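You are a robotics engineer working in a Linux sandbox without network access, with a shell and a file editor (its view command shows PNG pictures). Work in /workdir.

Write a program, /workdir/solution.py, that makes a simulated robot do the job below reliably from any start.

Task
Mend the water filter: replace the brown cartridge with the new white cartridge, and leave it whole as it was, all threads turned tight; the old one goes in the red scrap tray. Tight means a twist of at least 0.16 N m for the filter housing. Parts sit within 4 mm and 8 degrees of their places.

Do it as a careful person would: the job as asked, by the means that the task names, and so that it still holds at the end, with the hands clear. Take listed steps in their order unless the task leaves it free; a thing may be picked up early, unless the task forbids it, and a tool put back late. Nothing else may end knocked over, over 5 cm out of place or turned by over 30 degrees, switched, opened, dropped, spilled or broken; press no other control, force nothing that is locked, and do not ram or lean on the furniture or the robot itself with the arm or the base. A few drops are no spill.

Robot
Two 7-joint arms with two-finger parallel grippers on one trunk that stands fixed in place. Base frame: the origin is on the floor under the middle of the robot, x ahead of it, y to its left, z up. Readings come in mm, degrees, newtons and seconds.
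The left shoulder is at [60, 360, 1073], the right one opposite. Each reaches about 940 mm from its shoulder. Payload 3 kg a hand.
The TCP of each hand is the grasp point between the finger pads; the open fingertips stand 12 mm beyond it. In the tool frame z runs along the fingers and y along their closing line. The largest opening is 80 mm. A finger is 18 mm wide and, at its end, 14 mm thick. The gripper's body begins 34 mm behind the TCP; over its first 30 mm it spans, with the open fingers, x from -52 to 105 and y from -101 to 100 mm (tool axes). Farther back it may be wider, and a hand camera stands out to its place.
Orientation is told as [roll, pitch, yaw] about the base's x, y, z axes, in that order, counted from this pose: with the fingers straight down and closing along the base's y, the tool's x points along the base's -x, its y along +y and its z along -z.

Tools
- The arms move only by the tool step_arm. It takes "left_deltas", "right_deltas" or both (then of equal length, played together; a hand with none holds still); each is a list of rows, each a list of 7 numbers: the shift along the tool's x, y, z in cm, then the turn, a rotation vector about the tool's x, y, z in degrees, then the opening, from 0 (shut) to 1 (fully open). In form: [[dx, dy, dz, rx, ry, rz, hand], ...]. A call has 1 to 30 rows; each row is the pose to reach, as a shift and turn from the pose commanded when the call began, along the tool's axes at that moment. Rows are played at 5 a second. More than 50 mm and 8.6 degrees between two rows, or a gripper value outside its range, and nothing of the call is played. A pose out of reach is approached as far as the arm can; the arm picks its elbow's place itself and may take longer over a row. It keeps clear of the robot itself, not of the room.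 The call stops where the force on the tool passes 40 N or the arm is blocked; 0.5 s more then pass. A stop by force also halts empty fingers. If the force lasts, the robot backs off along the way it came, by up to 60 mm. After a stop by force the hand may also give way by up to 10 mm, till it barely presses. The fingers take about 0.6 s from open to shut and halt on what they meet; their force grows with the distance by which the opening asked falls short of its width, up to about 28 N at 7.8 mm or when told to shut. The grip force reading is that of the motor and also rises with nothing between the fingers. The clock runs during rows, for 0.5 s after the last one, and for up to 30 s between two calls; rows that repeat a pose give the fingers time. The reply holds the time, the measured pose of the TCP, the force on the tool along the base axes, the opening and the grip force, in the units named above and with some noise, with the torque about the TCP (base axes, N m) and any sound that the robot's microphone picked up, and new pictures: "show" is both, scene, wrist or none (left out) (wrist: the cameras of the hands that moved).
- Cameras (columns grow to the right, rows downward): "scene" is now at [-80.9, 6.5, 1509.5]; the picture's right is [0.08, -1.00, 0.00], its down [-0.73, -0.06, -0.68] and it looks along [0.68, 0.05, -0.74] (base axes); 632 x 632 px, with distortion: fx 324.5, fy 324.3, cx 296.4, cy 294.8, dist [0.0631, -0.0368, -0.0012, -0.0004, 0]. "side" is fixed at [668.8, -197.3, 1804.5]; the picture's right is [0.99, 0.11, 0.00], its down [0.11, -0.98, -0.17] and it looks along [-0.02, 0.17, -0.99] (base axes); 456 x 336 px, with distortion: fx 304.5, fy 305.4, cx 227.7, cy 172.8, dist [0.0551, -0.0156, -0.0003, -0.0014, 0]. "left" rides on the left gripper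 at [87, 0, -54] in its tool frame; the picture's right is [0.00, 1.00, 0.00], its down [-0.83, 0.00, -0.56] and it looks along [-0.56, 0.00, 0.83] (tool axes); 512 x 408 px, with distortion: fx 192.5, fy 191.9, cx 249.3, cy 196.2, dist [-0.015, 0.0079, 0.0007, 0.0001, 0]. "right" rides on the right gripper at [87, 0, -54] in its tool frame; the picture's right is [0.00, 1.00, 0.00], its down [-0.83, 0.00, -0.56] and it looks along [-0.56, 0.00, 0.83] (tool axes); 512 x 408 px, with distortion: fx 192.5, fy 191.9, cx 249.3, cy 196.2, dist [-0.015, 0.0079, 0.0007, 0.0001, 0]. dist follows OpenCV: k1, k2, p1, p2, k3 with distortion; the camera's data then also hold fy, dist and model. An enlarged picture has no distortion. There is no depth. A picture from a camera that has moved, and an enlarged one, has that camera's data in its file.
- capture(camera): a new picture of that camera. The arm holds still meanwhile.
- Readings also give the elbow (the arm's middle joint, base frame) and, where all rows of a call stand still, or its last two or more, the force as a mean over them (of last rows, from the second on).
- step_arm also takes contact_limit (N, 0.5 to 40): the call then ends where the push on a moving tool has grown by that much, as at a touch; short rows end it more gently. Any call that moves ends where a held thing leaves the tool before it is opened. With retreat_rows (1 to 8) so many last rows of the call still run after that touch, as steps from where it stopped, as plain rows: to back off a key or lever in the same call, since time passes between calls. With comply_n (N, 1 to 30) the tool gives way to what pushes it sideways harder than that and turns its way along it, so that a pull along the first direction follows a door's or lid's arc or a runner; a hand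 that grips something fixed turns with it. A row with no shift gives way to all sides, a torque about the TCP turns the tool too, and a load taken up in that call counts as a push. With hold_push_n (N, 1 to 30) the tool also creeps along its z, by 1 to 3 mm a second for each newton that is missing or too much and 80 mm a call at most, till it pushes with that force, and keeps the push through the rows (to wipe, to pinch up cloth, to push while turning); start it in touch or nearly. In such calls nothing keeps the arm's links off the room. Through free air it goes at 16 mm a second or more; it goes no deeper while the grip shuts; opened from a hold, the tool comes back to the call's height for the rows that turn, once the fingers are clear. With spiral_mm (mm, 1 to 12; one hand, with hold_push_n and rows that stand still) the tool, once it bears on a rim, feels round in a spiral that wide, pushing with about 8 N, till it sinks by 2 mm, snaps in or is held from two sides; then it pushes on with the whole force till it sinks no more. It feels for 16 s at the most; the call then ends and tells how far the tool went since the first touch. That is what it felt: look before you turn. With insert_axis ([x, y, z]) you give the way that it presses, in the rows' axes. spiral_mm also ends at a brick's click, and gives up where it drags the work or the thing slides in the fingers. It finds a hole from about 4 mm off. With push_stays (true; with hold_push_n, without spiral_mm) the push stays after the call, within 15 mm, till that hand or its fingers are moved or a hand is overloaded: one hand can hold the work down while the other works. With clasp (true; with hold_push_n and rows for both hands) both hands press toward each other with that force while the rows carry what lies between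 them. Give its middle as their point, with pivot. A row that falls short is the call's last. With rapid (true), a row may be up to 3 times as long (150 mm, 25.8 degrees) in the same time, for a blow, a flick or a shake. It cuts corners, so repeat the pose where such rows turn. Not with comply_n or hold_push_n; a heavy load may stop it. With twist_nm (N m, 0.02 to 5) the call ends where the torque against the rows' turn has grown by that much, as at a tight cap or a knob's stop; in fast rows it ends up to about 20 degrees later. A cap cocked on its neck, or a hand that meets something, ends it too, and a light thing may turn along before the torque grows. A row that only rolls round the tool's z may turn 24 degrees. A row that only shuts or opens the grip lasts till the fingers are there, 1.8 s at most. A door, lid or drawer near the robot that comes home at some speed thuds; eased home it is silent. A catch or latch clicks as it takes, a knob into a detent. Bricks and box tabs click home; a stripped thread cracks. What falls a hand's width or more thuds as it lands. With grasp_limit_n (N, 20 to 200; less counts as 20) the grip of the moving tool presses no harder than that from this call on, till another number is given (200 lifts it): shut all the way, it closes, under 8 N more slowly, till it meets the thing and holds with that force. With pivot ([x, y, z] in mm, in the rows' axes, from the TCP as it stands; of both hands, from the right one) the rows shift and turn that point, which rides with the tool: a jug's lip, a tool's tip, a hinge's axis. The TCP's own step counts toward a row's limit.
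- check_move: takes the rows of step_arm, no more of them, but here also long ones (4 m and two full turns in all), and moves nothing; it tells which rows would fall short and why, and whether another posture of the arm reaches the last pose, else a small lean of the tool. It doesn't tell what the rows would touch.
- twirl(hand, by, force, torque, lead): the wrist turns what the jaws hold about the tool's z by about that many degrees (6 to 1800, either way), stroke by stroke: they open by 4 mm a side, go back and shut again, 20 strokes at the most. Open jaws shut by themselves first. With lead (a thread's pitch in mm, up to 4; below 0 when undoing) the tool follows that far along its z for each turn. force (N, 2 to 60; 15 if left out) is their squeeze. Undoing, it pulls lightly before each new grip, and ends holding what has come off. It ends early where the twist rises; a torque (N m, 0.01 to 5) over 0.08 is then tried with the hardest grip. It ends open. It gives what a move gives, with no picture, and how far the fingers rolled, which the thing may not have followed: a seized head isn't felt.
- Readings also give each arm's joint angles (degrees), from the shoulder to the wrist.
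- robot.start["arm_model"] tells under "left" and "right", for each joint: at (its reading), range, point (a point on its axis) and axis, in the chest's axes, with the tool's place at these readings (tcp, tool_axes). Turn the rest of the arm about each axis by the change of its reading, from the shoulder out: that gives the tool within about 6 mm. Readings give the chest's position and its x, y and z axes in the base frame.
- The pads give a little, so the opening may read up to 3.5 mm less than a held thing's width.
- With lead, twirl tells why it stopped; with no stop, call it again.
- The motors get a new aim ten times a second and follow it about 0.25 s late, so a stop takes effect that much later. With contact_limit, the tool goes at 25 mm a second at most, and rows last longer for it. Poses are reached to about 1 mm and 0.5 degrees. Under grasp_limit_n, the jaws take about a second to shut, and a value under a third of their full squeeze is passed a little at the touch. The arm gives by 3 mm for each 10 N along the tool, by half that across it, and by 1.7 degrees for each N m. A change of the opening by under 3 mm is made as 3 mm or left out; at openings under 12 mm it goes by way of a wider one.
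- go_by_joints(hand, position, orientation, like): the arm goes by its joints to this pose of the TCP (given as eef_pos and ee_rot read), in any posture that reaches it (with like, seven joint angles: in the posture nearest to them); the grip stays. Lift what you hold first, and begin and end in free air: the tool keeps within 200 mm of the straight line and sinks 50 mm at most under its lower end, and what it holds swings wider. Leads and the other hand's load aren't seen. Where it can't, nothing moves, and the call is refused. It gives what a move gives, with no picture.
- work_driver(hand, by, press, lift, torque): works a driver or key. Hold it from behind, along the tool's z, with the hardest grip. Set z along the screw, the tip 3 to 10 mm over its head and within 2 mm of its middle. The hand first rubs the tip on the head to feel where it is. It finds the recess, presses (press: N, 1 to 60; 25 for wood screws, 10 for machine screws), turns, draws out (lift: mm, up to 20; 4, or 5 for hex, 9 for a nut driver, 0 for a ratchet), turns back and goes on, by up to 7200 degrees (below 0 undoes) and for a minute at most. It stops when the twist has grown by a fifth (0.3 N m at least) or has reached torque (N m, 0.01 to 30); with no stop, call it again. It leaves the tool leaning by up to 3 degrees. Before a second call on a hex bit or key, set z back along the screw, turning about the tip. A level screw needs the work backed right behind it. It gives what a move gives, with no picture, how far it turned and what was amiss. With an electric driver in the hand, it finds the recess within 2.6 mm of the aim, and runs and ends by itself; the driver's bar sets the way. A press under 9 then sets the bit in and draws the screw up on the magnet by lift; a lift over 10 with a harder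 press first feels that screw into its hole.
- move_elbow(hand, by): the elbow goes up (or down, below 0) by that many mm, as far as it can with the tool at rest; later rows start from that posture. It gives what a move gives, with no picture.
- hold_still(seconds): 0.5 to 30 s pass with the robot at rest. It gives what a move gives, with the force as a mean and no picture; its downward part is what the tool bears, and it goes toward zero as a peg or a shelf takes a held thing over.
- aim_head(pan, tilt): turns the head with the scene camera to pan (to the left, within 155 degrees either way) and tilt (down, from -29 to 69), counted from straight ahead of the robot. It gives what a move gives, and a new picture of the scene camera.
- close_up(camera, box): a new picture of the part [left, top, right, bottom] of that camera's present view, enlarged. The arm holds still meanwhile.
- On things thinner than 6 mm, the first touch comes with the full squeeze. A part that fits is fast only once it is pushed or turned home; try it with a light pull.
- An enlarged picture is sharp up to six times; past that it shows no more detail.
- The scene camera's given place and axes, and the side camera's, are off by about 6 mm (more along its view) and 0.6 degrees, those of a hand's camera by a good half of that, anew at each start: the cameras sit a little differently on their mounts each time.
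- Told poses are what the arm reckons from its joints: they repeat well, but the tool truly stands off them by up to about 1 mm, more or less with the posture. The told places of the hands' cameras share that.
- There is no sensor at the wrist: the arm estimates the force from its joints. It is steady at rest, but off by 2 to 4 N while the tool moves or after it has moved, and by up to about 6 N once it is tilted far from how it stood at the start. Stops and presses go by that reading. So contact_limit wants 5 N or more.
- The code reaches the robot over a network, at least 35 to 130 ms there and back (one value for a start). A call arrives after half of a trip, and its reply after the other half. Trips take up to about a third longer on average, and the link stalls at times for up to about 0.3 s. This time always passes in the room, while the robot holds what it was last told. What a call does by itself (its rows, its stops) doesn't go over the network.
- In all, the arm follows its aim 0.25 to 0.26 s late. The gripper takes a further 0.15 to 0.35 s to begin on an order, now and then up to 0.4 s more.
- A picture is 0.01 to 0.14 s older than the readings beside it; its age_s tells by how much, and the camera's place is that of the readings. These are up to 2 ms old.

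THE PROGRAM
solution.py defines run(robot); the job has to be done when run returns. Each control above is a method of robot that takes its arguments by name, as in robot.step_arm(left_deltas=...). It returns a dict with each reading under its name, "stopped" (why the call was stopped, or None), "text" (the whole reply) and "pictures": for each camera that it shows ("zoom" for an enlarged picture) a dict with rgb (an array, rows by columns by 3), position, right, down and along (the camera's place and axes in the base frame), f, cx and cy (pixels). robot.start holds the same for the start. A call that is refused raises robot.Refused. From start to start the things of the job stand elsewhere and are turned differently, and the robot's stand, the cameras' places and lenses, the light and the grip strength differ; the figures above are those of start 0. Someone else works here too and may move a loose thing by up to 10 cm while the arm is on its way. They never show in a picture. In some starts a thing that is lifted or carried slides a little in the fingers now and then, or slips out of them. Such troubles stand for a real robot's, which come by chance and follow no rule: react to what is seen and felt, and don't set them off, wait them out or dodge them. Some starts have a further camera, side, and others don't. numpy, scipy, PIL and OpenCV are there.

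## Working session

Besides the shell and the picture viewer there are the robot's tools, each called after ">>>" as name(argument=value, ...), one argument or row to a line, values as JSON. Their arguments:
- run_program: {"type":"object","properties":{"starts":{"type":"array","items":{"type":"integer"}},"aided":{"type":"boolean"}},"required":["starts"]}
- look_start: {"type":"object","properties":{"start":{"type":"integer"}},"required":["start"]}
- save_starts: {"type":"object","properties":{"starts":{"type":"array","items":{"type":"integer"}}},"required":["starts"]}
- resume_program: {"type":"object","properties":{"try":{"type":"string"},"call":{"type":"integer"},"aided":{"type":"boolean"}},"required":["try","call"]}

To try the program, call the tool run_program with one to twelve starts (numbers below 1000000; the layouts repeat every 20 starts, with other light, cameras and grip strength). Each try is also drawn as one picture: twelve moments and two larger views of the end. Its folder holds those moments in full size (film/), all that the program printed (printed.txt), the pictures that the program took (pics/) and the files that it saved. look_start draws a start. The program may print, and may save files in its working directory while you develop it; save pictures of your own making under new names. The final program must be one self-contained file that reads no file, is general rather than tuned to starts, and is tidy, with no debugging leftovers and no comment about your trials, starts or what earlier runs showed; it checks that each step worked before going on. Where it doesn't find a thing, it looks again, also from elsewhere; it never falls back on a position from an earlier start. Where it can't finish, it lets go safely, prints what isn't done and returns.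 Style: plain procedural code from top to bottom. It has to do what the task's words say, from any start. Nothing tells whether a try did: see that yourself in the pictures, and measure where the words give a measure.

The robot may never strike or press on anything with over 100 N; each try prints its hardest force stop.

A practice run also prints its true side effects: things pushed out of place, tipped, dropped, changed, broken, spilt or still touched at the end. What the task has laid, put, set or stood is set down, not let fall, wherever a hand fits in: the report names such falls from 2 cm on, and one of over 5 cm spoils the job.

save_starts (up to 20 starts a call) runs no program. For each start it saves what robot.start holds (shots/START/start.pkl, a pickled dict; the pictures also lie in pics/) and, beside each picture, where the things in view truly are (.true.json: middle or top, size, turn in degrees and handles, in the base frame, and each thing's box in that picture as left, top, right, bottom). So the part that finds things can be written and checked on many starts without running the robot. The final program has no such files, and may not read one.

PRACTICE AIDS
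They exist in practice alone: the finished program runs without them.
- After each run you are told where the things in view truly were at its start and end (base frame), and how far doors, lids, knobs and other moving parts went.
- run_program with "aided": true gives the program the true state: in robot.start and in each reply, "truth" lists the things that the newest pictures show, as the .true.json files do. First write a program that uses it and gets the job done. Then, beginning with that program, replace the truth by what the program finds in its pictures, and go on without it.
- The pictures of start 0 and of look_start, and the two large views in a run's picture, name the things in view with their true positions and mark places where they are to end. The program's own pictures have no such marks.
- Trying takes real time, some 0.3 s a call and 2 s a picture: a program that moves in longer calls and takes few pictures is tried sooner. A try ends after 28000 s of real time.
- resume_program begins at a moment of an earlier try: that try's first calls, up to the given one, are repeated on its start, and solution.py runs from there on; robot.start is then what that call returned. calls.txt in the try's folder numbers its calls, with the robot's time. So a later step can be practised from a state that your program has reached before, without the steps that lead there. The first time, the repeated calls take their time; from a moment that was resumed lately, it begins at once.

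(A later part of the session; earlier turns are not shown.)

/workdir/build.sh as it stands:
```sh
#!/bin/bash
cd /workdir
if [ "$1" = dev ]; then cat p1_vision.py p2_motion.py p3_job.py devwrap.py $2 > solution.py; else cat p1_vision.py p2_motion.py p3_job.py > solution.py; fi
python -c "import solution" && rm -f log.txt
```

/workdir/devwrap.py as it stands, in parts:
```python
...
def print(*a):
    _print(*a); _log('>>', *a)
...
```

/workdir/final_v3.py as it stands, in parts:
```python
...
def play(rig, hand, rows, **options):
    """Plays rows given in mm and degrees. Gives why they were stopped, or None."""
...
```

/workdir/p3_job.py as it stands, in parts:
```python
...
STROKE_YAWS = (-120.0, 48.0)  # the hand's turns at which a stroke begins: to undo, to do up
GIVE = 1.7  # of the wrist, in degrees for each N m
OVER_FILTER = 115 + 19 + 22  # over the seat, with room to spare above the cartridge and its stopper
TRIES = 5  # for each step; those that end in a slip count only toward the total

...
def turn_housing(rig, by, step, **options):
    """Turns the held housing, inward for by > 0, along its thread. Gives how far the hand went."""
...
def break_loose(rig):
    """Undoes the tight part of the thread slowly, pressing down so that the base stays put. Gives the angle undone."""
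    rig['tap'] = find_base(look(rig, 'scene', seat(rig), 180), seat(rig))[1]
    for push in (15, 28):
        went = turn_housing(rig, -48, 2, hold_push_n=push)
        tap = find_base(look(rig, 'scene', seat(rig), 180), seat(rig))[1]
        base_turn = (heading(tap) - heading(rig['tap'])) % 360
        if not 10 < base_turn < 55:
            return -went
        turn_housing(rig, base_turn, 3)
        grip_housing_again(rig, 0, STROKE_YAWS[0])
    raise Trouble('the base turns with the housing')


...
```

```bash
cd /workdir && cat > solution.py <<'EOF'
import numpy as np
def run(robot):
    r = robot.start
    top = 922.5
    print('start', r['left_eef_pos'], r['left_ee_rot'], r['left_finger_gap'])
    for depth in (18, 16, 14, 13, 12, 11, 10, 9, 8, 7, 6, 5, 4):
        for _ in range(2):
            dz = r['left_eef_pos'][2] - (top - depth)
            r = robot.step_arm(left_deltas=[[0,0,dz/10,0,0,0,1]]*2)
        a = robot.step_arm(left_deltas=[[0,0,0,0,0,0,0]]*2)
        r = robot.step_arm(left_deltas=[[0,0,0,0,0,0,1]]*2)
        d = np.subtract(r['left_eef_pos'], a['left_eef_pos'])
        print('depth %.1f gap %.1f -> %.1f moved %s F %s' % (top - a['left_eef_pos'][2], a['left_finger_gap'], r['left_finger_gap'], d.round(1), r['left_contact_force']))
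        if np.linalg.norm(d) > 3 or r['left_finger_gap'] < 70:
            break
EOF
```

```text
(no output)
```

>>> resume_program(
  try="048_start152384",
  call=17,
)

```text
start 152384: the program ran to its end; ended at 93 s after 52 calls; force stops 0; side effects: none; picture: runs/068_start152384/film.png
truly, at the start (base frame, mm): water filter base middle [545.0, -48.0, 815.0], turned -76.0 degrees; white cartridge middle [578.0, 260.0, 811.0], turned -63.0 degrees; cartridge stopper middle [526.0, -7.0, 899.0], turned -76.0 degrees; filter housing middle [526.0, -7.0, 852.0], turned -76.0 degrees; brown cartridge middle [526.0, -7.0, 838.0], turned -76.0 degrees; filter scrap top [561.0, -287.0, 754.0], turned -82.0 degrees; teal tray middle [578.0, 260.0, 756.0], turned -63.0 degrees; red scrap tray middle [561.0, -287.0, 767.0], turned -82.0 degrees; water filter leaflet middle [812.0, -187.0, 883.0], turned -86.0 degrees
truly, at the end (base frame, mm): water filter base middle [545.0, -48.0, 815.0], turned -76.0 degrees; white cartridge middle [578.0, 260.0, 811.0], turned -63.0 degrees; cartridge stopper middle [526.0, -7.0, 899.0], turned -76.0 degrees; filter housing middle [526.0, -7.0, 852.0], turned -75.0 degrees; brown cartridge middle [526.0, -7.0, 838.0], turned -76.0 degrees; filter scrap top [561.0, -287.0, 754.0], turned -82.0 degrees; teal tray middle [578.0, 260.0, 756.0], turned -63.0 degrees; red scrap tray middle [561.0, -287.0, 767.0], turned -82.0 degrees; water filter leaflet middle [812.0, -187.0, 883.0], turned -86.0 degrees
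start [525.9, -7.5, 898.4] [0.0, 0.1, -119.9] 79.9
depth 18.3 gap 55.2 -> 79.9 moved [0. 0. 0.] F [-1.9, 0.2, 0.5]
depth 15.9 gap 55.2 -> 79.9 moved [0.  0.  0.1] F [-1.6, 0.0, -0.2]
depth 14.0 gap 55.2 -> 79.9 moved [0. 0. 0.] F [-1.4, -0.9, -0.6]
depth 12.9 gap 55.2 -> 79.9 moved [0. 0. 0.] F [-1.5, -0.9, -0.8]
depth 12.0 gap 55.2 -> 79.9 moved [ 0.3 -0.2  0.2] F [-2.2, 0.5, 0.2]
depth 10.6 gap 55.0 -> 79.9 moved [0. 0. 0.] F [-2.6, 0.1, 0.0]
depth 9.7 gap 55.0 -> 79.9 moved [0. 0. 0.] F [-2.4, 0.7, -0.3]
depth 8.7 gap 55.4 -> 79.9 moved [0.  0.  0.1] F [-2.1, 0.6, -0.8]
depth 8.7 gap 55.4 -> 79.9 moved [0. 0. 0.] F [-1.3, 0.6, -1.2]
depth 6.7 gap 55.4 -> 79.9 moved [ 0.2  0.2 -0.9] F [-1.4, -0.5, -0.7]
depth 6.4 gap 55.2 -> 79.9 moved [0. 0. 0.] F [-2.0, -1.2, -0.2]
depth 5.1 gap 55.0 -> 79.9 moved [ 0.1 -0.8 -0.2] F [-2.4, 0.1, -1.0]
depth 3.8 gap 54.7 -> 79.7 moved [ 0.9 -0.1  0.1] F [-2.9, -0.1, -0.7]
```

```bash
cd /workdir && cat > solution.py <<'EOF'
def show(tag, r):
    print(tag, 'pos', r['left_eef_pos'], 'rot', r['left_ee_rot'], 'F', r['left_contact_force'], 'T', r['left_torque'], 'gap', r['left_finger_gap'], (r.get('stopped') or '')[:60])
def run(robot):
    show('start', robot.start)
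    def go(tag, *rows, **k):
        show(tag, robot.step_arm(left_deltas=[list(r) for r in rows], **k))
    go('half', (0,0,0,0,0,0,0.76), (0,0,0,0,0,0,0.76))
    go('down', (0,0,0.5,0,0,0,0.76), (0,0,1.0,0,0,0,0.76), (0,0,1.5,0,0,0,0.76))
    go('down', (0,0,0.3,0,0,0,0.76), (0,0,0.6,0,0,0,0.76))
    go('open', (0,0,0,0,0,0,1), (0,0,0,0,0,0,1))
    go('rock', (0,0,0,0,3,0,1), (0,0,0,0,6,0,1), (0,0,0,0,0,0,1), (0,0,0,0,-6,0,1), (0,0,0,0,0,0,1))
    go('roll', (0,0,0,0,0,8,1), (0,0,0,0,0,16,1), (0,0,0,0,0,0,1), (0,0,0,0,0,-16,1), (0,0,0,0,0,0,1))
    go('up', (0,0,-1,0,0,0,1), (0,0,-2.1,0,0,0,1))
EOF
```

```text
(no output)
```

>>> resume_program(
  try="048_start185648",
  call=193,
)

```text
start 185648: the program ran to its end; ended at 275 s after 7 calls; force stops 1, the hardest at 42 N; side effects: filter housing is still touched; picture: runs/069_start185648/film.png
truly, at the start (base frame, mm): water filter base middle [609.0, 3.0, 815.0], turned -119.0 degrees; white cartridge middle [650.0, 301.0, 811.0], turned -104.0 degrees; cartridge stopper middle [623.0, 46.0, 899.0], turned -119.0 degrees; filter housing middle [623.0, 46.0, 852.0], turned -119.0 degrees; brown cartridge middle [623.0, 46.0, 838.0], turned -119.0 degrees; filter scrap top [591.0, -228.0, 754.0], turned -85.0 degrees; red scrap tray middle [591.0, -228.0, 767.0], turned -85.0 degrees; teal tray middle [650.0, 301.0, 756.0], turned -104.0 degrees
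truly, at the end (base frame, mm): water filter base middle [609.0, 7.0, 815.0], turned -117.0 degrees; white cartridge middle [621.0, 51.0, 838.0], turned -102.0 degrees; cartridge stopper middle [621.0, 51.0, 899.0], turned -123.0 degrees; filter housing middle [623.0, 51.0, 880.0], turned -22.0 degrees; brown cartridge middle [591.0, -229.0, 811.0], turned -121.0 degrees; filter scrap top [592.0, -228.0, 754.0], turned -85.0 degrees; red scrap tray middle [592.0, -228.0, 767.0], turned -85.0 degrees; teal tray middle [650.0, 301.0, 756.0], turned -104.0 degrees; water filter leaflet middle [904.0, -143.0, 883.0], turned -85.0 degrees
start pos [621.8, 40.8, 923.6] rot [-0.7, -0.3, 0.0] F [1.3, -7.2, -1.0] T [-0.25, 0.08, -0.24] gap 78.7 
half pos [622.5, 45.6, 922.2] rot [-0.1, 0.0, 0.0] F [3.2, -1.2, 0.2] T [0.22, 0.15, -0.23] gap 60.6 
down pos [623.1, 44.7, 921.5] rot [0.4, 0.2, 0.0] F [-2.7, 2.3, 26.0] T [0.66, 0.65, -0.19] gap 61.2 
down pos [623.2, 44.6, 921.4] rot [0.7, 0.2, 0.0] F [-6.1, 4.2, 37.5] T [0.9, 0.8, -0.19] gap 61.5 
open pos [622.9, 40.8, 922.5] rot [0.4, -0.1, -0.1] F [1.9, -6.9, 0.4] T [-0.25, -0.07, -0.21] gap 78.5 
rock pos [620.7, 38.4, 921.2] rot [1.2, 0.2, -0.1] F [-4.5, 0.7, 3.6] T [-0.09, 0.69, -0.09] gap 79.9 stopped in row 5 (left hand): the force on the tool passed i
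roll pos [621.5, 38.0, 921.5] rot [0.9, 0.3, -0.1] F [-3.8, 0.9, 2.0] T [-0.06, 0.7, 0.02] gap 79.9 
up pos [622.3, 38.5, 940.8] rot [0.8, -0.4, -0.1] F [-0.6, -1.5, -0.9] T [0.23, 0.09, -0.23] gap 79.8
```

```bash
cd /workdir && python - <<'EOF'
s=open('p3_job.py').read()
s=s.replace("""GIVE = 1.7  # of the wrist, in degrees for each N m
""","""GIVE = 1.7  # of the wrist, in degrees for each N m
SPRING = 0.5  # of the arm, in mm for each newton that it presses down
""")
s=s.replace("""        went = turn_housing(rig, -48, 2, hold_push_n=push)
""","""        went = turn_housing(rig, -48, 2, hold_push_n=push)
        play(rig, 'left', [(0, 0, -SPRING * push * share, 0, 0, 0) for share in (0.5, 1)])
""")
s=s.replace('''    """Undoes the tight part of the thread slowly, pressing down so that the base stays put. Gives the angle undone."""
''','''    """Undoes the tight part of the thread slowly, pressing down so that the base stays put. Gives the angle undone.

    The press is eased off afterward, or the hand would sink onto the housing once it opens.
    """
''')
open('p3_job.py','w').write(s)
EOF
./build.sh && diff final_v3.py solution.py; cp solution.py final_v4.py
cat > solution.py <<'EOF'
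def show(tag, r):
    print(tag, 'pos', r['left_eef_pos'], 'rot', r['left_ee_rot'], 'F', r['left_contact_force'], 'gap', r['left_finger_gap'], (r.get('stopped') or '')[:60])
def run(robot):
    def go(tag, *rows, **k):
        show(tag, robot.step_arm(left_deltas=[list(r) for r in rows], **k))
    show('start', robot.start)
    go('ease', (0,0,-0.375,0,0,0,0), (0,0,-0.75,0,0,0,0))
    go('open', (0,0,0,0,0,0,1), (0,0,0,0,0,0,1))
    go('roll', (0,0,0,0,0,16,1), (0,0,0,0,0,32,1), (0,0,0,0,0,48,1))
    go('shut', (0,0,0,0,0,0,0), (0,0,0,0,0,0,0))
    go('push28', *([(0,0,0,0,0,0,0)]*3 + [(0,0,-0.3*a/360,0,0,-a,0) for a in range(2,50,2)]), hold_push_n=28)
    go('ease', (0,0,-0.7,0,0,0,0), (0,0,-1.4,0,0,0,0))
    go('open', (0,0,0,0,0,0,1), (0,0,0,0,0,0,1))
    go('roll', (0,0,0,0,0,16,1), (0,0,0,0,0,32,1), (0,0,0,0,0,48,1))
EOF
```

```text
901a902
> SPRING = 0.5  # of the arm, in mm for each newton that it presses down
959c960,963
<     """Undoes the tight part of the thread slowly, pressing down so that the base stays put. Gives the angle undone."""
---
>     """Undoes the tight part of the thread slowly, pressing down so that the base stays put. Gives the angle undone.
> 
>     The press is eased off afterward, or the hand would sink onto the housing once it opens.
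>     """
962a967
>         play(rig, 'left', [(0, 0, -SPRING * push * share, 0, 0, 0) for share in (0.5, 1)])
```

>>> resume_program(
  try="048_start141263",
  call=22,
)

```text
start 141263: the program ran to its end; ended at 52 s after 8 calls; force stops 0; side effects: filter housing is still touched; picture: runs/070_start141263/film.png
truly, at the start (base frame, mm): water filter base middle [735.0, 8.0, 815.0], turned -93.0 degrees; white cartridge middle [714.0, 278.0, 811.0], turned -103.0 degrees; cartridge stopper middle [729.0, 52.0, 899.0], turned -93.0 degrees; filter housing middle [729.0, 52.0, 852.0], turned -93.0 degrees; brown cartridge middle [729.0, 52.0, 838.0], turned -93.0 degrees; filter scrap top [708.0, -236.0, 754.0], turned -71.0 degrees; red scrap tray middle [708.0, -236.0, 767.0], turned -71.0 degrees; teal tray middle [714.0, 278.0, 756.0], turned -103.0 degrees
truly, at the end (base frame, mm): water filter base middle [736.0, 8.0, 815.0], turned -93.0 degrees; white cartridge middle [714.0, 278.0, 811.0], turned -103.0 degrees; cartridge stopper middle [730.0, 52.0, 899.0], turned -93.0 degrees; filter housing middle [729.0, 52.0, 852.0], turned -40.0 degrees; brown cartridge middle [729.0, 52.0, 838.0], turned -93.0 degrees; filter scrap top [708.0, -236.0, 754.0], turned -71.0 degrees; teal tray middle [714.0, 278.0, 756.0], turned -103.0 degrees; red scrap tray middle [708.0, -236.0, 767.0], turned -71.0 degrees; water filter leaflet middle [959.0, -188.0, 883.0], turned -83.0 degrees
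start pos [729.5, 52.4, 898.5] rot [0.3, -0.2, -72.3] F [-7.1, 1.6, 15.1] gap 55.7 
ease pos [729.5, 52.4, 898.5] rot [0.3, -0.2, -72.3] F [-3.1, -0.7, 3.8] gap 55.7 
open pos [729.4, 52.4, 898.5] rot [0.3, -0.2, -72.3] F [-0.3, -1.3, 0.4] gap 79.5 
roll pos [729.9, 52.2, 897.3] rot [0.4, 0.0, -120.5] F [0.9, -0.1, 0.2] gap 79.5 
shut pos [729.4, 52.6, 896.9] rot [0.3, 0.0, -119.9] F [-0.2, 2.7, 0.1] gap 56.0 
push28 pos [729.7, 51.6, 889.2] rot [0.2, -0.4, -72.1] F [-10.5, 6.6, 28.2] gap 55.7 
ease pos [729.7, 51.6, 889.2] rot [0.2, -0.5, -72.1] F [-1.5, 1.8, 5.2] gap 55.4 
open pos [729.6, 51.7, 889.2] rot [0.2, -0.5, -72.1] F [0.4, 0.4, 0.0] gap 79.5 
roll pos [729.0, 50.7, 889.0] rot [0.3, 0.0, -120.1] F [-2.4, -1.1, 5.7] gap 79.5
```

>>> resume_program(
  try="048_start152384",
  call=20,
)

```text
start 152384: the program ran to its end; ended at 47 s after 8 calls; force stops 0; side effects: none; picture: runs/071_start152384/film.png
truly, at the start (base frame, mm): water filter base middle [545.0, -48.0, 815.0], turned -76.0 degrees; white cartridge middle [578.0, 260.0, 811.0], turned -63.0 degrees; cartridge stopper middle [526.0, -7.0, 899.0], turned -76.0 degrees; filter housing middle [526.0, -7.0, 852.0], turned -76.0 degrees; brown cartridge middle [526.0, -7.0, 838.0], turned -76.0 degrees; filter scrap top [561.0, -287.0, 754.0], turned -82.0 degrees; teal tray middle [578.0, 260.0, 756.0], turned -63.0 degrees; red scrap tray middle [561.0, -287.0, 767.0], turned -82.0 degrees; water filter leaflet middle [812.0, -187.0, 883.0], turned -86.0 degrees
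truly, at the end (base frame, mm): water filter base middle [545.0, -48.0, 815.0], turned -76.0 degrees; white cartridge middle [578.0, 260.0, 811.0], turned -63.0 degrees; cartridge stopper middle [526.0, -7.0, 899.0], turned -76.0 degrees; filter housing middle [526.0, -7.0, 853.0], turned 18.0 degrees; brown cartridge middle [526.0, -7.0, 838.0], turned -76.0 degrees; filter scrap top [561.0, -287.0, 754.0], turned -82.0 degrees; teal tray middle [578.0, 260.0, 756.0], turned -63.0 degrees; red scrap tray middle [561.0, -287.0, 767.0], turned -82.0 degrees; water filter leaflet middle [812.0, -187.0, 883.0], turned -86.0 degrees
start pos [526.0, -7.4, 898.7] rot [0.0, 0.0, -71.9] F [-8.5, 3.5, 14.2] gap 55.2 
ease pos [526.0, -7.4, 898.7] rot [0.0, -0.1, -71.9] F [-4.0, -0.4, -0.5] gap 55.2 
open pos [526.0, -7.4, 898.7] rot [0.0, -0.1, -71.9] F [-3.9, -0.6, -1.1] gap 79.9 
roll pos [525.8, -7.7, 899.2] rot [0.1, 0.1, -120.0] F [-1.4, 0.9, -0.4] gap 79.9 
shut pos [525.5, -7.5, 899.2] rot [0.1, 0.1, -120.0] F [-0.9, 0.2, -1.4] gap 55.2 
push28 pos [526.0, -7.9, 896.2] rot [0.1, -0.2, -72.0] F [-11.9, 8.8, 27.0] gap 55.0 
ease pos [526.0, -7.9, 896.2] rot [0.1, -0.3, -71.9] F [-2.9, 0.9, -0.5] gap 55.0 
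open pos [525.6, -8.2, 897.2] rot [0.3, 0.2, -71.9] F [-2.2, -1.2, -0.6] gap 79.9 
roll pos [525.8, -7.4, 897.1] rot [0.0, 0.3, -120.4] F [-1.8, -0.3, 0.0] gap 79.9
```

```bash
cd /workdir && ./build.sh && cmp solution.py final_v4.py && python -m py_compile solution.py && awk 'length>120' solution.py | wc -l
```

```text
0
```

>>> run_program(
  starts=[340000,351121,362242,373363,384484,395505,346626,357747,368868,379989,381010,392131],
)

```text
start 340000: the program ran to its end; ended at 351 s after 271 calls; force stops 0; side effects: none; picture: runs/072_start340000/film.png
truly, at the start (base frame, mm): water filter base middle [635.0, -18.0, 815.0], turned -76.0 degrees; white cartridge middle [685.0, 276.0, 811.0], turned -65.0 degrees; cartridge stopper middle [616.0, 23.0, 899.0], turned -76.0 degrees; filter housing middle [616.0, 23.0, 852.0], turned -76.0 degrees; brown cartridge middle [616.0, 23.0, 838.0], turned -76.0 degrees; filter scrap top [674.0, -308.0, 754.0], turned -71.0 degrees; red scrap tray middle [674.0, -308.0, 767.0], turned -71.0 degrees; teal tray middle [685.0, 276.0, 756.0], turned -65.0 degrees
truly, at the end (base frame, mm): water filter base middle [635.0, -17.0, 815.0], turned -77.0 degrees; white cartridge middle [617.0, 24.0, 838.0], turned -65.0 degrees; cartridge stopper middle [617.0, 24.0, 899.0], turned -60.0 degrees; filter housing middle [616.0, 24.0, 852.0], turned 19.0 degrees; brown cartridge middle [672.0, -310.0, 811.0], turned -46.0 degrees; filter scrap top [675.0, -308.0, 754.0], turned -71.0 degrees; red scrap tray middle [675.0, -308.0, 767.0], turned -71.0 degrees; teal tray middle [685.0, 276.0, 756.0], turned -65.0 degrees
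The housing is tight, at a twist of about 0.78 N m.
The filter is mended.

start 351121: the program ran to its end; ended at 353 s after 261 calls; force stops 0; side effects: none; picture: runs/072_start351121/film.png
truly, at the start (base frame, mm): water filter base middle [734.0, -31.0, 815.0], turned -98.0 degrees; white cartridge middle [754.0, 229.0, 811.0], turned -80.0 degrees; cartridge stopper middle [732.0, 15.0, 899.0], turned -98.0 degrees; filter housing middle [732.0, 15.0, 852.0], turned -98.0 degrees; brown cartridge middle [732.0, 15.0, 838.0], turned -98.0 degrees; filter scrap top [724.0, -345.0, 754.0], turned -106.0 degrees; teal tray middle [754.0, 229.0, 756.0], turned -80.0 degrees
truly, at the end (base frame, mm): water filter base middle [734.0, -30.0, 815.0], turned -99.0 degrees; white cartridge middle [732.0, 15.0, 838.0], turned -65.0 degrees; cartridge stopper middle [733.0, 15.0, 899.0], turned -129.0 degrees; filter housing middle [732.0, 15.0, 852.0], turned -2.0 degrees; brown cartridge middle [723.0, -342.0, 811.0], turned -128.0 degrees; filter scrap top [724.0, -345.0, 754.0], turned -106.0 degrees; red scrap tray middle [724.0, -345.0, 767.0], turned -106.0 degrees; teal tray middle [754.0, 229.0, 756.0], turned -80.0 degrees
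The housing is tight, at a twist of about 0.59 N m.
The filter is mended.

start 362242: the program ran to its end; ended at 361 s after 272 calls; force stops 0; side effects: none; picture: runs/072_start362242/film.png
truly, at the start (base frame, mm): water filter base middle [676.0, -76.0, 815.0], turned -156.0 degrees; white cartridge middle [696.0, 169.0, 811.0], turned -78.0 degrees; cartridge stopper middle [713.0, -50.0, 899.0], turned -156.0 degrees; filter housing middle [713.0, -50.0, 852.0], turned -156.0 degrees; brown cartridge middle [713.0, -50.0, 838.0], turned -156.0 degrees; filter scrap top [671.0, -323.0, 754.0], turned -66.0 degrees; red scrap tray middle [671.0, -323.0, 767.0], turned -66.0 degrees; teal tray middle [696.0, 169.0, 756.0], turned -78.0 degrees
truly, at the end (base frame, mm): water filter base middle [676.0, -74.0, 815.0], turned -156.0 degrees; white cartridge middle [714.0, -48.0, 838.0], turned -62.0 degrees; cartridge stopper middle [714.0, -49.0, 899.0], turned -156.0 degrees; filter housing middle [714.0, -49.0, 852.0], turned -64.0 degrees; brown cartridge middle [671.0, -322.0, 811.0], turned -156.0 degrees; filter scrap top [672.0, -323.0, 754.0], turned -66.0 degrees; red scrap tray middle [672.0, -323.0, 767.0], turned -66.0 degrees; teal tray middle [696.0, 169.0, 756.0], turned -78.0 degrees
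Could not put the housing back: the housing slid down in the fingers.
The housing is tight, at a twist of about 0.62 N m.
The filter is mended.

start 373363: the program ran to its end; ended at 389 s after 280 calls; force stops 0; side effects: none; picture: runs/072_start373363/film.png
truly, at the start (base frame, mm): water filter base middle [735.0, 8.0, 815.0], turned -93.0 degrees; white cartridge middle [714.0, 278.0, 811.0], turned -103.0 degrees; cartridge stopper middle [729.0, 52.0, 899.0], turned -93.0 degrees; filter housing middle [729.0, 52.0, 852.0], turned -93.0 degrees; brown cartridge middle [729.0, 52.0, 838.0], turned -93.0 degrees; filter scrap top [708.0, -236.0, 754.0], turned -71.0 degrees; red scrap tray middle [708.0, -236.0, 767.0], turned -71.0 degrees; teal tray middle [714.0, 278.0, 756.0], turned -103.0 degrees; water filter leaflet middle [959.0, -188.0, 883.0], turned -83.0 degrees
truly, at the end (base frame, mm): water filter base middle [735.0, 8.0, 815.0], turned -93.0 degrees; white cartridge middle [729.0, 53.0, 838.0], turned -73.0 degrees; cartridge stopper middle [729.0, 54.0, 899.0], turned -123.0 degrees; filter housing middle [729.0, 53.0, 852.0], turned 3.0 degrees; brown cartridge middle [707.0, -236.0, 811.0], turned -123.0 degrees; filter scrap top [708.0, -236.0, 754.0], turned -71.0 degrees; red scrap tray middle [708.0, -236.0, 767.0], turned -71.0 degrees; teal tray middle [714.0, 278.0, 756.0], turned -103.0 degrees
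Could not put the old cartridge in the red tray: the old cartridge slipped out.
The housing is tight, at a twist of about 0.59 N m.
The filter is mended.

start 384484: the program ran to its end; ended at 356 s after 268 calls; force stops 0; side effects: none; picture: runs/072_start384484/film.png
truly, at the start (base frame, mm): water filter base middle [545.0, -48.0, 815.0], turned -76.0 degrees; white cartridge middle [578.0, 260.0, 811.0], turned -63.0 degrees; cartridge stopper middle [526.0, -7.0, 899.0], turned -76.0 degrees; filter housing middle [526.0, -7.0, 852.0], turned -76.0 degrees; brown cartridge middle [526.0, -7.0, 838.0], turned -76.0 degrees; filter scrap top [561.0, -287.0, 754.0], turned -82.0 degrees; teal tray middle [578.0, 260.0, 756.0], turned -63.0 degrees; red scrap tray middle [561.0, -287.0, 767.0], turned -82.0 degrees; water filter leaflet middle [812.0, -187.0, 883.0], turned -86.0 degrees
truly, at the end (base frame, mm): water filter base middle [545.0, -48.0, 815.0], turned -76.0 degrees; white cartridge middle [526.0, -7.0, 838.0], turned -62.0 degrees; cartridge stopper middle [526.0, -7.0, 899.0], turned -60.0 degrees; filter housing middle [526.0, -7.0, 852.0], turned 21.0 degrees; brown cartridge middle [558.0, -287.0, 811.0], turned -60.0 degrees; filter scrap top [561.0, -287.0, 754.0], turned -82.0 degrees; teal tray middle [578.0, 260.0, 756.0], turned -63.0 degrees; red scrap tray middle [561.0, -287.0, 767.0], turned -82.0 degrees
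The housing is tight, at a twist of about 0.38 N m.
The filter is mended.

start 395505: the program ran to its end; ended at 359 s after 269 calls; force stops 0; side effects: none; picture: runs/072_start395505/film.png
truly, at the start (base frame, mm): water filter base middle [669.0, 41.0, 815.0], turned -107.0 degrees; white cartridge middle [683.0, 320.0, 811.0], turned -104.0 degrees; cartridge stopper middle [674.0, 86.0, 899.0], turned -107.0 degrees; filter housing middle [674.0, 86.0, 852.0], turned -107.0 degrees; brown cartridge middle [674.0, 86.0, 838.0], turned -107.0 degrees; filter scrap top [680.0, -213.0, 754.0], turned -99.0 degrees; teal tray middle [683.0, 320.0, 756.0], turned -104.0 degrees; red scrap tray middle [680.0, -213.0, 767.0], turned -99.0 degrees
truly, at the end (base frame, mm): water filter base middle [669.0, 42.0, 815.0], turned -107.0 degrees; white cartridge middle [673.0, 87.0, 838.0], turned -105.0 degrees; cartridge stopper middle [673.0, 88.0, 899.0], turned -122.0 degrees; filter housing middle [674.0, 87.0, 852.0], turned -9.0 degrees; brown cartridge middle [678.0, -213.0, 811.0], turned -121.0 degrees; filter scrap top [680.0, -213.0, 754.0], turned -99.0 degrees; red scrap tray middle [680.0, -213.0, 767.0], turned -99.0 degrees; teal tray middle [683.0, 320.0, 756.0], turned -104.0 degrees
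The housing is tight, at a twist of about 0.56 N m.
The filter is mended.

start 346626: the program ran to its end; ended at 341 s after 260 calls; force stops 0; side effects: none; picture: runs/072_start346626/film.png
truly, at the start (base frame, mm): water filter base middle [578.0, 17.0, 815.0], turned -73.0 degrees; white cartridge middle [613.0, 339.0, 811.0], turned -105.0 degrees; cartridge stopper middle [557.0, 57.0, 899.0], turned -73.0 degrees; filter housing middle [557.0, 57.0, 852.0], turned -73.0 degrees; brown cartridge middle [557.0, 57.0, 838.0], turned -73.0 degrees; filter scrap top [607.0, -232.0, 754.0], turned -77.0 degrees; teal tray middle [613.0, 339.0, 756.0], turned -105.0 degrees; red scrap tray middle [607.0, -232.0, 767.0], turned -77.0 degrees; water filter leaflet middle [822.0, -159.0, 883.0], turned -87.0 degrees
truly, at the end (base frame, mm): water filter base middle [579.0, 16.0, 815.0], turned -76.0 degrees; white cartridge middle [560.0, 57.0, 838.0], turned -107.0 degrees; cartridge stopper middle [561.0, 57.0, 899.0], turned -60.0 degrees; filter housing middle [560.0, 57.0, 852.0], turned 21.0 degrees; brown cartridge middle [604.0, -233.0, 811.0], turned -59.0 degrees; filter scrap top [608.0, -232.0, 754.0], turned -77.0 degrees; teal tray middle [613.0, 339.0, 756.0], turned -105.0 degrees; red scrap tray middle [608.0, -232.0, 767.0], turned -77.0 degrees; water filter leaflet middle [822.0, -159.0, 883.0], turned -87.0 degrees
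The housing is tight, at a twist of about 0.61 N m.
The filter is mended.

start 357747: the program ran to its end; ended at 357 s after 267 calls; force stops 0; side effects: none; picture: runs/072_start357747/film.png
truly, at the start (base frame, mm): water filter base middle [633.0, 103.0, 815.0], turned -74.0 degrees; white cartridge middle [635.0, 354.0, 811.0], turned -74.0 degrees; cartridge stopper middle [612.0, 144.0, 899.0], turned -74.0 degrees; filter housing middle [612.0, 144.0, 852.0], turned -74.0 degrees; brown cartridge middle [612.0, 144.0, 838.0], turned -74.0 degrees; filter scrap top [610.0, -193.0, 754.0], turned -76.0 degrees; teal tray middle [635.0, 354.0, 756.0], turned -74.0 degrees; red scrap tray middle [610.0, -193.0, 767.0], turned -76.0 degrees
truly, at the end (base frame, mm): water filter base middle [632.0, 104.0, 815.0], turned -77.0 degrees; white cartridge middle [614.0, 145.0, 838.0], turned -75.0 degrees; cartridge stopper middle [614.0, 145.0, 899.0], turned -61.0 degrees; filter housing middle [614.0, 145.0, 852.0], turned 19.0 degrees; brown cartridge middle [607.0, -194.0, 811.0], turned -60.0 degrees; filter scrap top [611.0, -192.0, 754.0], turned -76.0 degrees; red scrap tray middle [611.0, -192.0, 767.0], turned -76.0 degrees; teal tray middle [635.0, 354.0, 756.0], turned -74.0 degrees
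The housing is tight, at a twist of about 0.69 N m.
The filter is mended.

start 368868: the program ran to its end; ended at 360 s after 259 calls; force stops 0; side effects: none; picture: runs/072_start368868/film.png
truly, at the start (base frame, mm): water filter base middle [609.0, 3.0, 815.0], turned -119.0 degrees; white cartridge middle [650.0, 301.0, 811.0], turned -104.0 degrees; cartridge stopper middle [623.0, 46.0, 899.0], turned -119.0 degrees; filter housing middle [623.0, 46.0, 852.0], turned -119.0 degrees; brown cartridge middle [623.0, 46.0, 838.0], turned -119.0 degrees; filter scrap top [591.0, -228.0, 754.0], turned -85.0 degrees; teal tray middle [650.0, 301.0, 756.0], turned -104.0 degrees; red scrap tray middle [591.0, -228.0, 767.0], turned -85.0 degrees; water filter leaflet middle [904.0, -143.0, 883.0], turned -85.0 degrees
truly, at the end (base frame, mm): water filter base middle [609.0, 3.0, 815.0], turned -118.0 degrees; white cartridge middle [623.0, 47.0, 838.0], turned -104.0 degrees; cartridge stopper middle [623.0, 47.0, 899.0], turned -122.0 degrees; filter housing middle [623.0, 46.0, 852.0], turned -18.0 degrees; brown cartridge middle [588.0, -228.0, 811.0], turned -119.0 degrees; filter scrap top [592.0, -228.0, 754.0], turned -85.0 degrees; red scrap tray middle [592.0, -228.0, 767.0], turned -85.0 degrees; teal tray middle [650.0, 301.0, 756.0], turned -104.0 degrees
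The housing is tight, at a twist of about 0.44 N m.
The filter is mended.

start 379989: the program ran to its end; ended at 339 s after 254 calls; force stops 0; side effects: none; picture: runs/072_start379989/film.png
truly, at the start (base frame, mm): water filter base middle [669.0, 36.0, 815.0], turned -50.0 degrees; white cartridge middle [655.0, 330.0, 811.0], turned -102.0 degrees; cartridge stopper middle [633.0, 65.0, 899.0], turned -50.0 degrees; filter housing middle [633.0, 65.0, 852.0], turned -50.0 degrees; brown cartridge middle [633.0, 65.0, 838.0], turned -50.0 degrees; filter scrap top [667.0, -206.0, 754.0], turned -92.0 degrees; red scrap tray middle [667.0, -206.0, 767.0], turned -92.0 degrees; teal tray middle [655.0, 330.0, 756.0], turned -102.0 degrees
truly, at the end (base frame, mm): water filter base middle [668.0, 36.0, 815.0], turned -50.0 degrees; white cartridge middle [634.0, 66.0, 838.0], turned -103.0 degrees; cartridge stopper middle [634.0, 66.0, 899.0], turned -51.0 degrees; filter housing middle [634.0, 65.0, 852.0], turned 42.0 degrees; brown cartridge middle [664.0, -206.0, 811.0], turned -50.0 degrees; filter scrap top [668.0, -205.0, 754.0], turned -92.0 degrees; teal tray middle [655.0, 330.0, 756.0], turned -102.0 degrees; red scrap tray middle [668.0, -205.0, 767.0], turned -92.0 degrees
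The housing is tight, at a twist of about 0.75 N m.
The filter is mended.

start 381010: the program ran to its end; ended at 353 s after 270 calls; force stops 0; side effects: none; picture: runs/072_start381010/film.png
truly, at the start (base frame, mm): water filter base middle [450.0, -56.0, 815.0], turned -73.0 degrees; white cartridge middle [507.0, 262.0, 811.0], turned -98.0 degrees; cartridge stopper middle [428.0, -16.0, 899.0], turned -73.0 degrees; filter housing middle [428.0, -16.0, 852.0], turned -73.0 degrees; brown cartridge middle [428.0, -16.0, 838.0], turned -73.0 degrees; filter scrap top [462.0, -304.0, 754.0], turned -90.0 degrees; water filter leaflet middle [701.0, -232.0, 883.0], turned -88.0 degrees; red scrap tray middle [462.0, -304.0, 767.0], turned -90.0 degrees; teal tray middle [507.0, 262.0, 756.0], turned -98.0 degrees
truly, at the end (base frame, mm): water filter base middle [450.0, -56.0, 815.0], turned -75.0 degrees; white cartridge middle [429.0, -15.0, 838.0], turned -99.0 degrees; cartridge stopper middle [429.0, -15.0, 899.0], turned -61.0 degrees; filter housing middle [430.0, -15.0, 852.0], turned 19.0 degrees; brown cartridge middle [463.0, -302.0, 811.0], turned -58.0 degrees; filter scrap top [463.0, -304.0, 754.0], turned -90.0 degrees; water filter leaflet middle [701.0, -232.0, 883.0], turned -88.0 degrees; teal tray middle [507.0, 262.0, 756.0], turned -98.0 degrees; red scrap tray middle [463.0, -304.0, 767.0], turned -90.0 degrees
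truly, parts that move: window handle turns from 0 (shut) to 90 (open) degrees: 0 at the start, 0 to 0 on the way, 0 at the end
The housing is tight, at a twist of about 0.65 N m.
The filter is mended.

start 392131: the program ran to its end; ended at 382 s after 271 calls; force stops 0; side effects: none; picture: runs/072_start392131/film.png
truly, at the start (base frame, mm): water filter base middle [704.0, -35.0, 815.0], turned -113.0 degrees; white cartridge middle [713.0, 206.0, 811.0], turned -90.0 degrees; cartridge stopper middle [714.0, 10.0, 899.0], turned -113.0 degrees; filter housing middle [714.0, 10.0, 852.0], turned -113.0 degrees; brown cartridge middle [714.0, 10.0, 838.0], turned -113.0 degrees; filter scrap top [702.0, -302.0, 754.0], turned -79.0 degrees; red scrap tray middle [702.0, -302.0, 767.0], turned -79.0 degrees
truly, at the end (base frame, mm): water filter base middle [704.0, -34.0, 815.0], turned -113.0 degrees; white cartridge middle [714.0, 11.0, 838.0], turned -91.0 degrees; cartridge stopper middle [713.0, 11.0, 899.0], turned -129.0 degrees; filter housing middle [714.0, 10.0, 852.0], turned -17.0 degrees; brown cartridge middle [702.0, -302.0, 811.0], turned -128.0 degrees; filter scrap top [702.0, -303.0, 754.0], turned -79.0 degrees; red scrap tray middle [702.0, -303.0, 767.0], turned -79.0 degrees; teal tray middle [713.0, 206.0, 756.0], turned -90.0 degrees
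The housing is tight, at a twist of about 0.58 N m.
The filter is mended.
```

```bash
cd /workdir && cmp solution.py final_v4.py && cmp solution.py runs/072_start392131/solution.py && echo "solution.py = the tested version" && wc -l solution.py && grep -nE "open\(|pickle|json|truth|imwrite|\.save|sleep" solution.py; grep -H "Could not\|Not done" runs/072_*/printed.txt; grep -h "twist" runs/072_*/printed.txt | awk '{print $10}' | sort -n | tr '\n' ' '
python - <<'EOF'
from PIL import Image
a=[Image.open('/workdir/runs/072_start%d/film.png'%s).convert('RGB') for s in (362242,373363)]
w,h=a[0].size
m=Image.new('RGB',(w*2,h)); [m.paste(x,(i*w,0)) for i,x in enumerate(a)]
m.resize((int(w*1.5),int(h*0.75))).save('/tmp/two.png')
EOF
```

```text
solution.py = the tested version
1197 solution.py
runs/072_start362242/printed.txt:Could not put the housing back: the housing slid down in the fingers.
runs/072_start373363/printed.txt:Could not put the old cartridge in the red tray: the old cartridge slipped out.
0.38 0.44 0.56 0.58 0.59 0.59 0.61 0.62 0.65 0.69 0.75 0.78 
```

View /tmp/two.png

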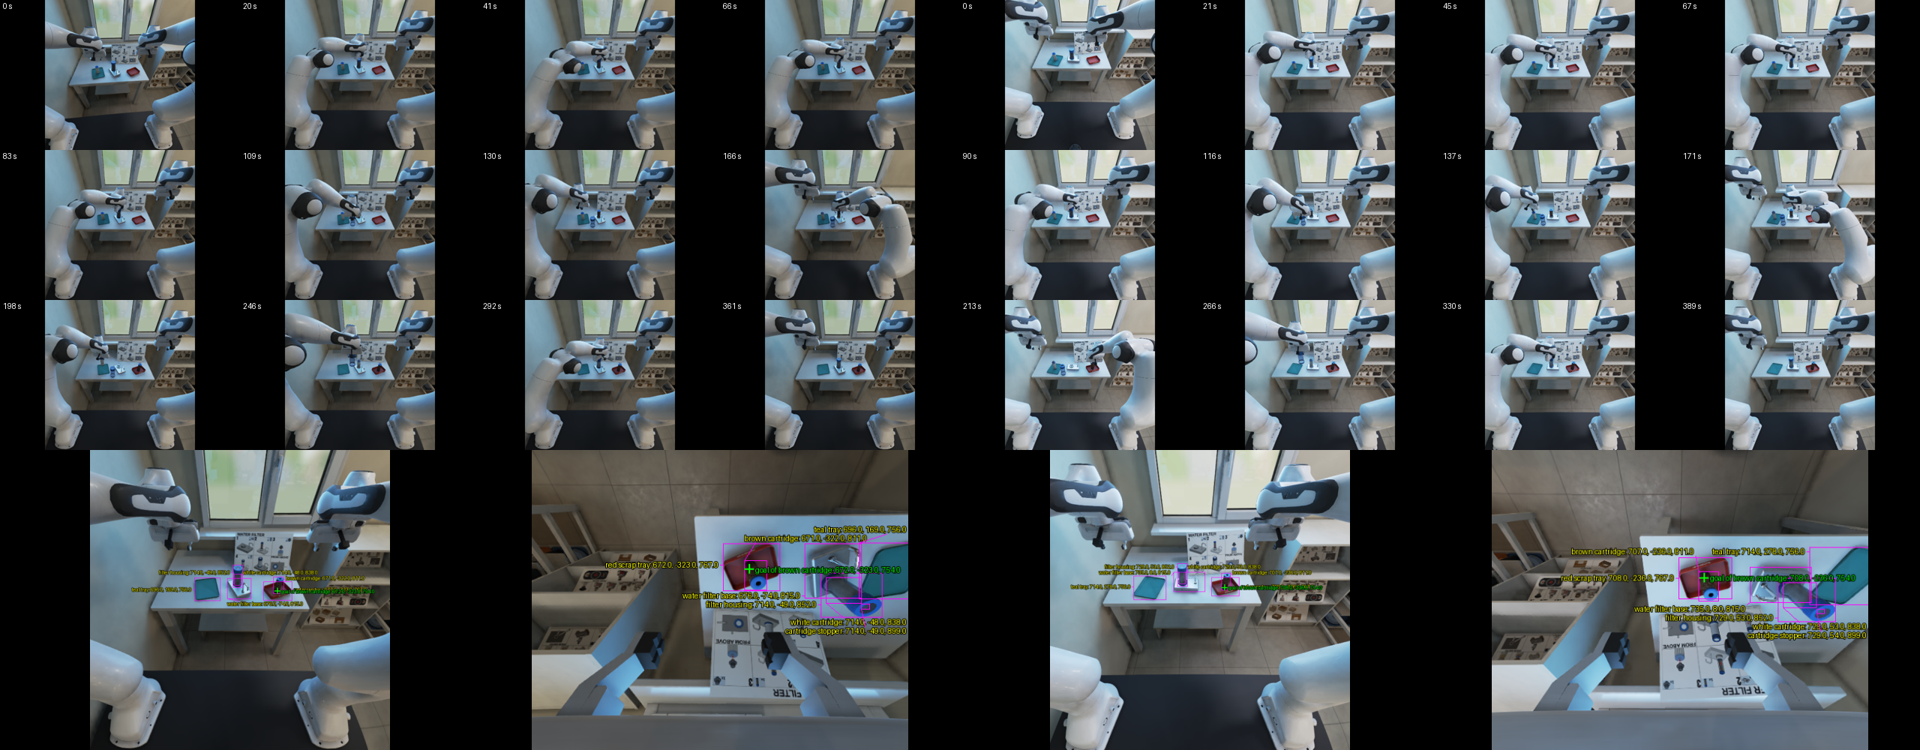

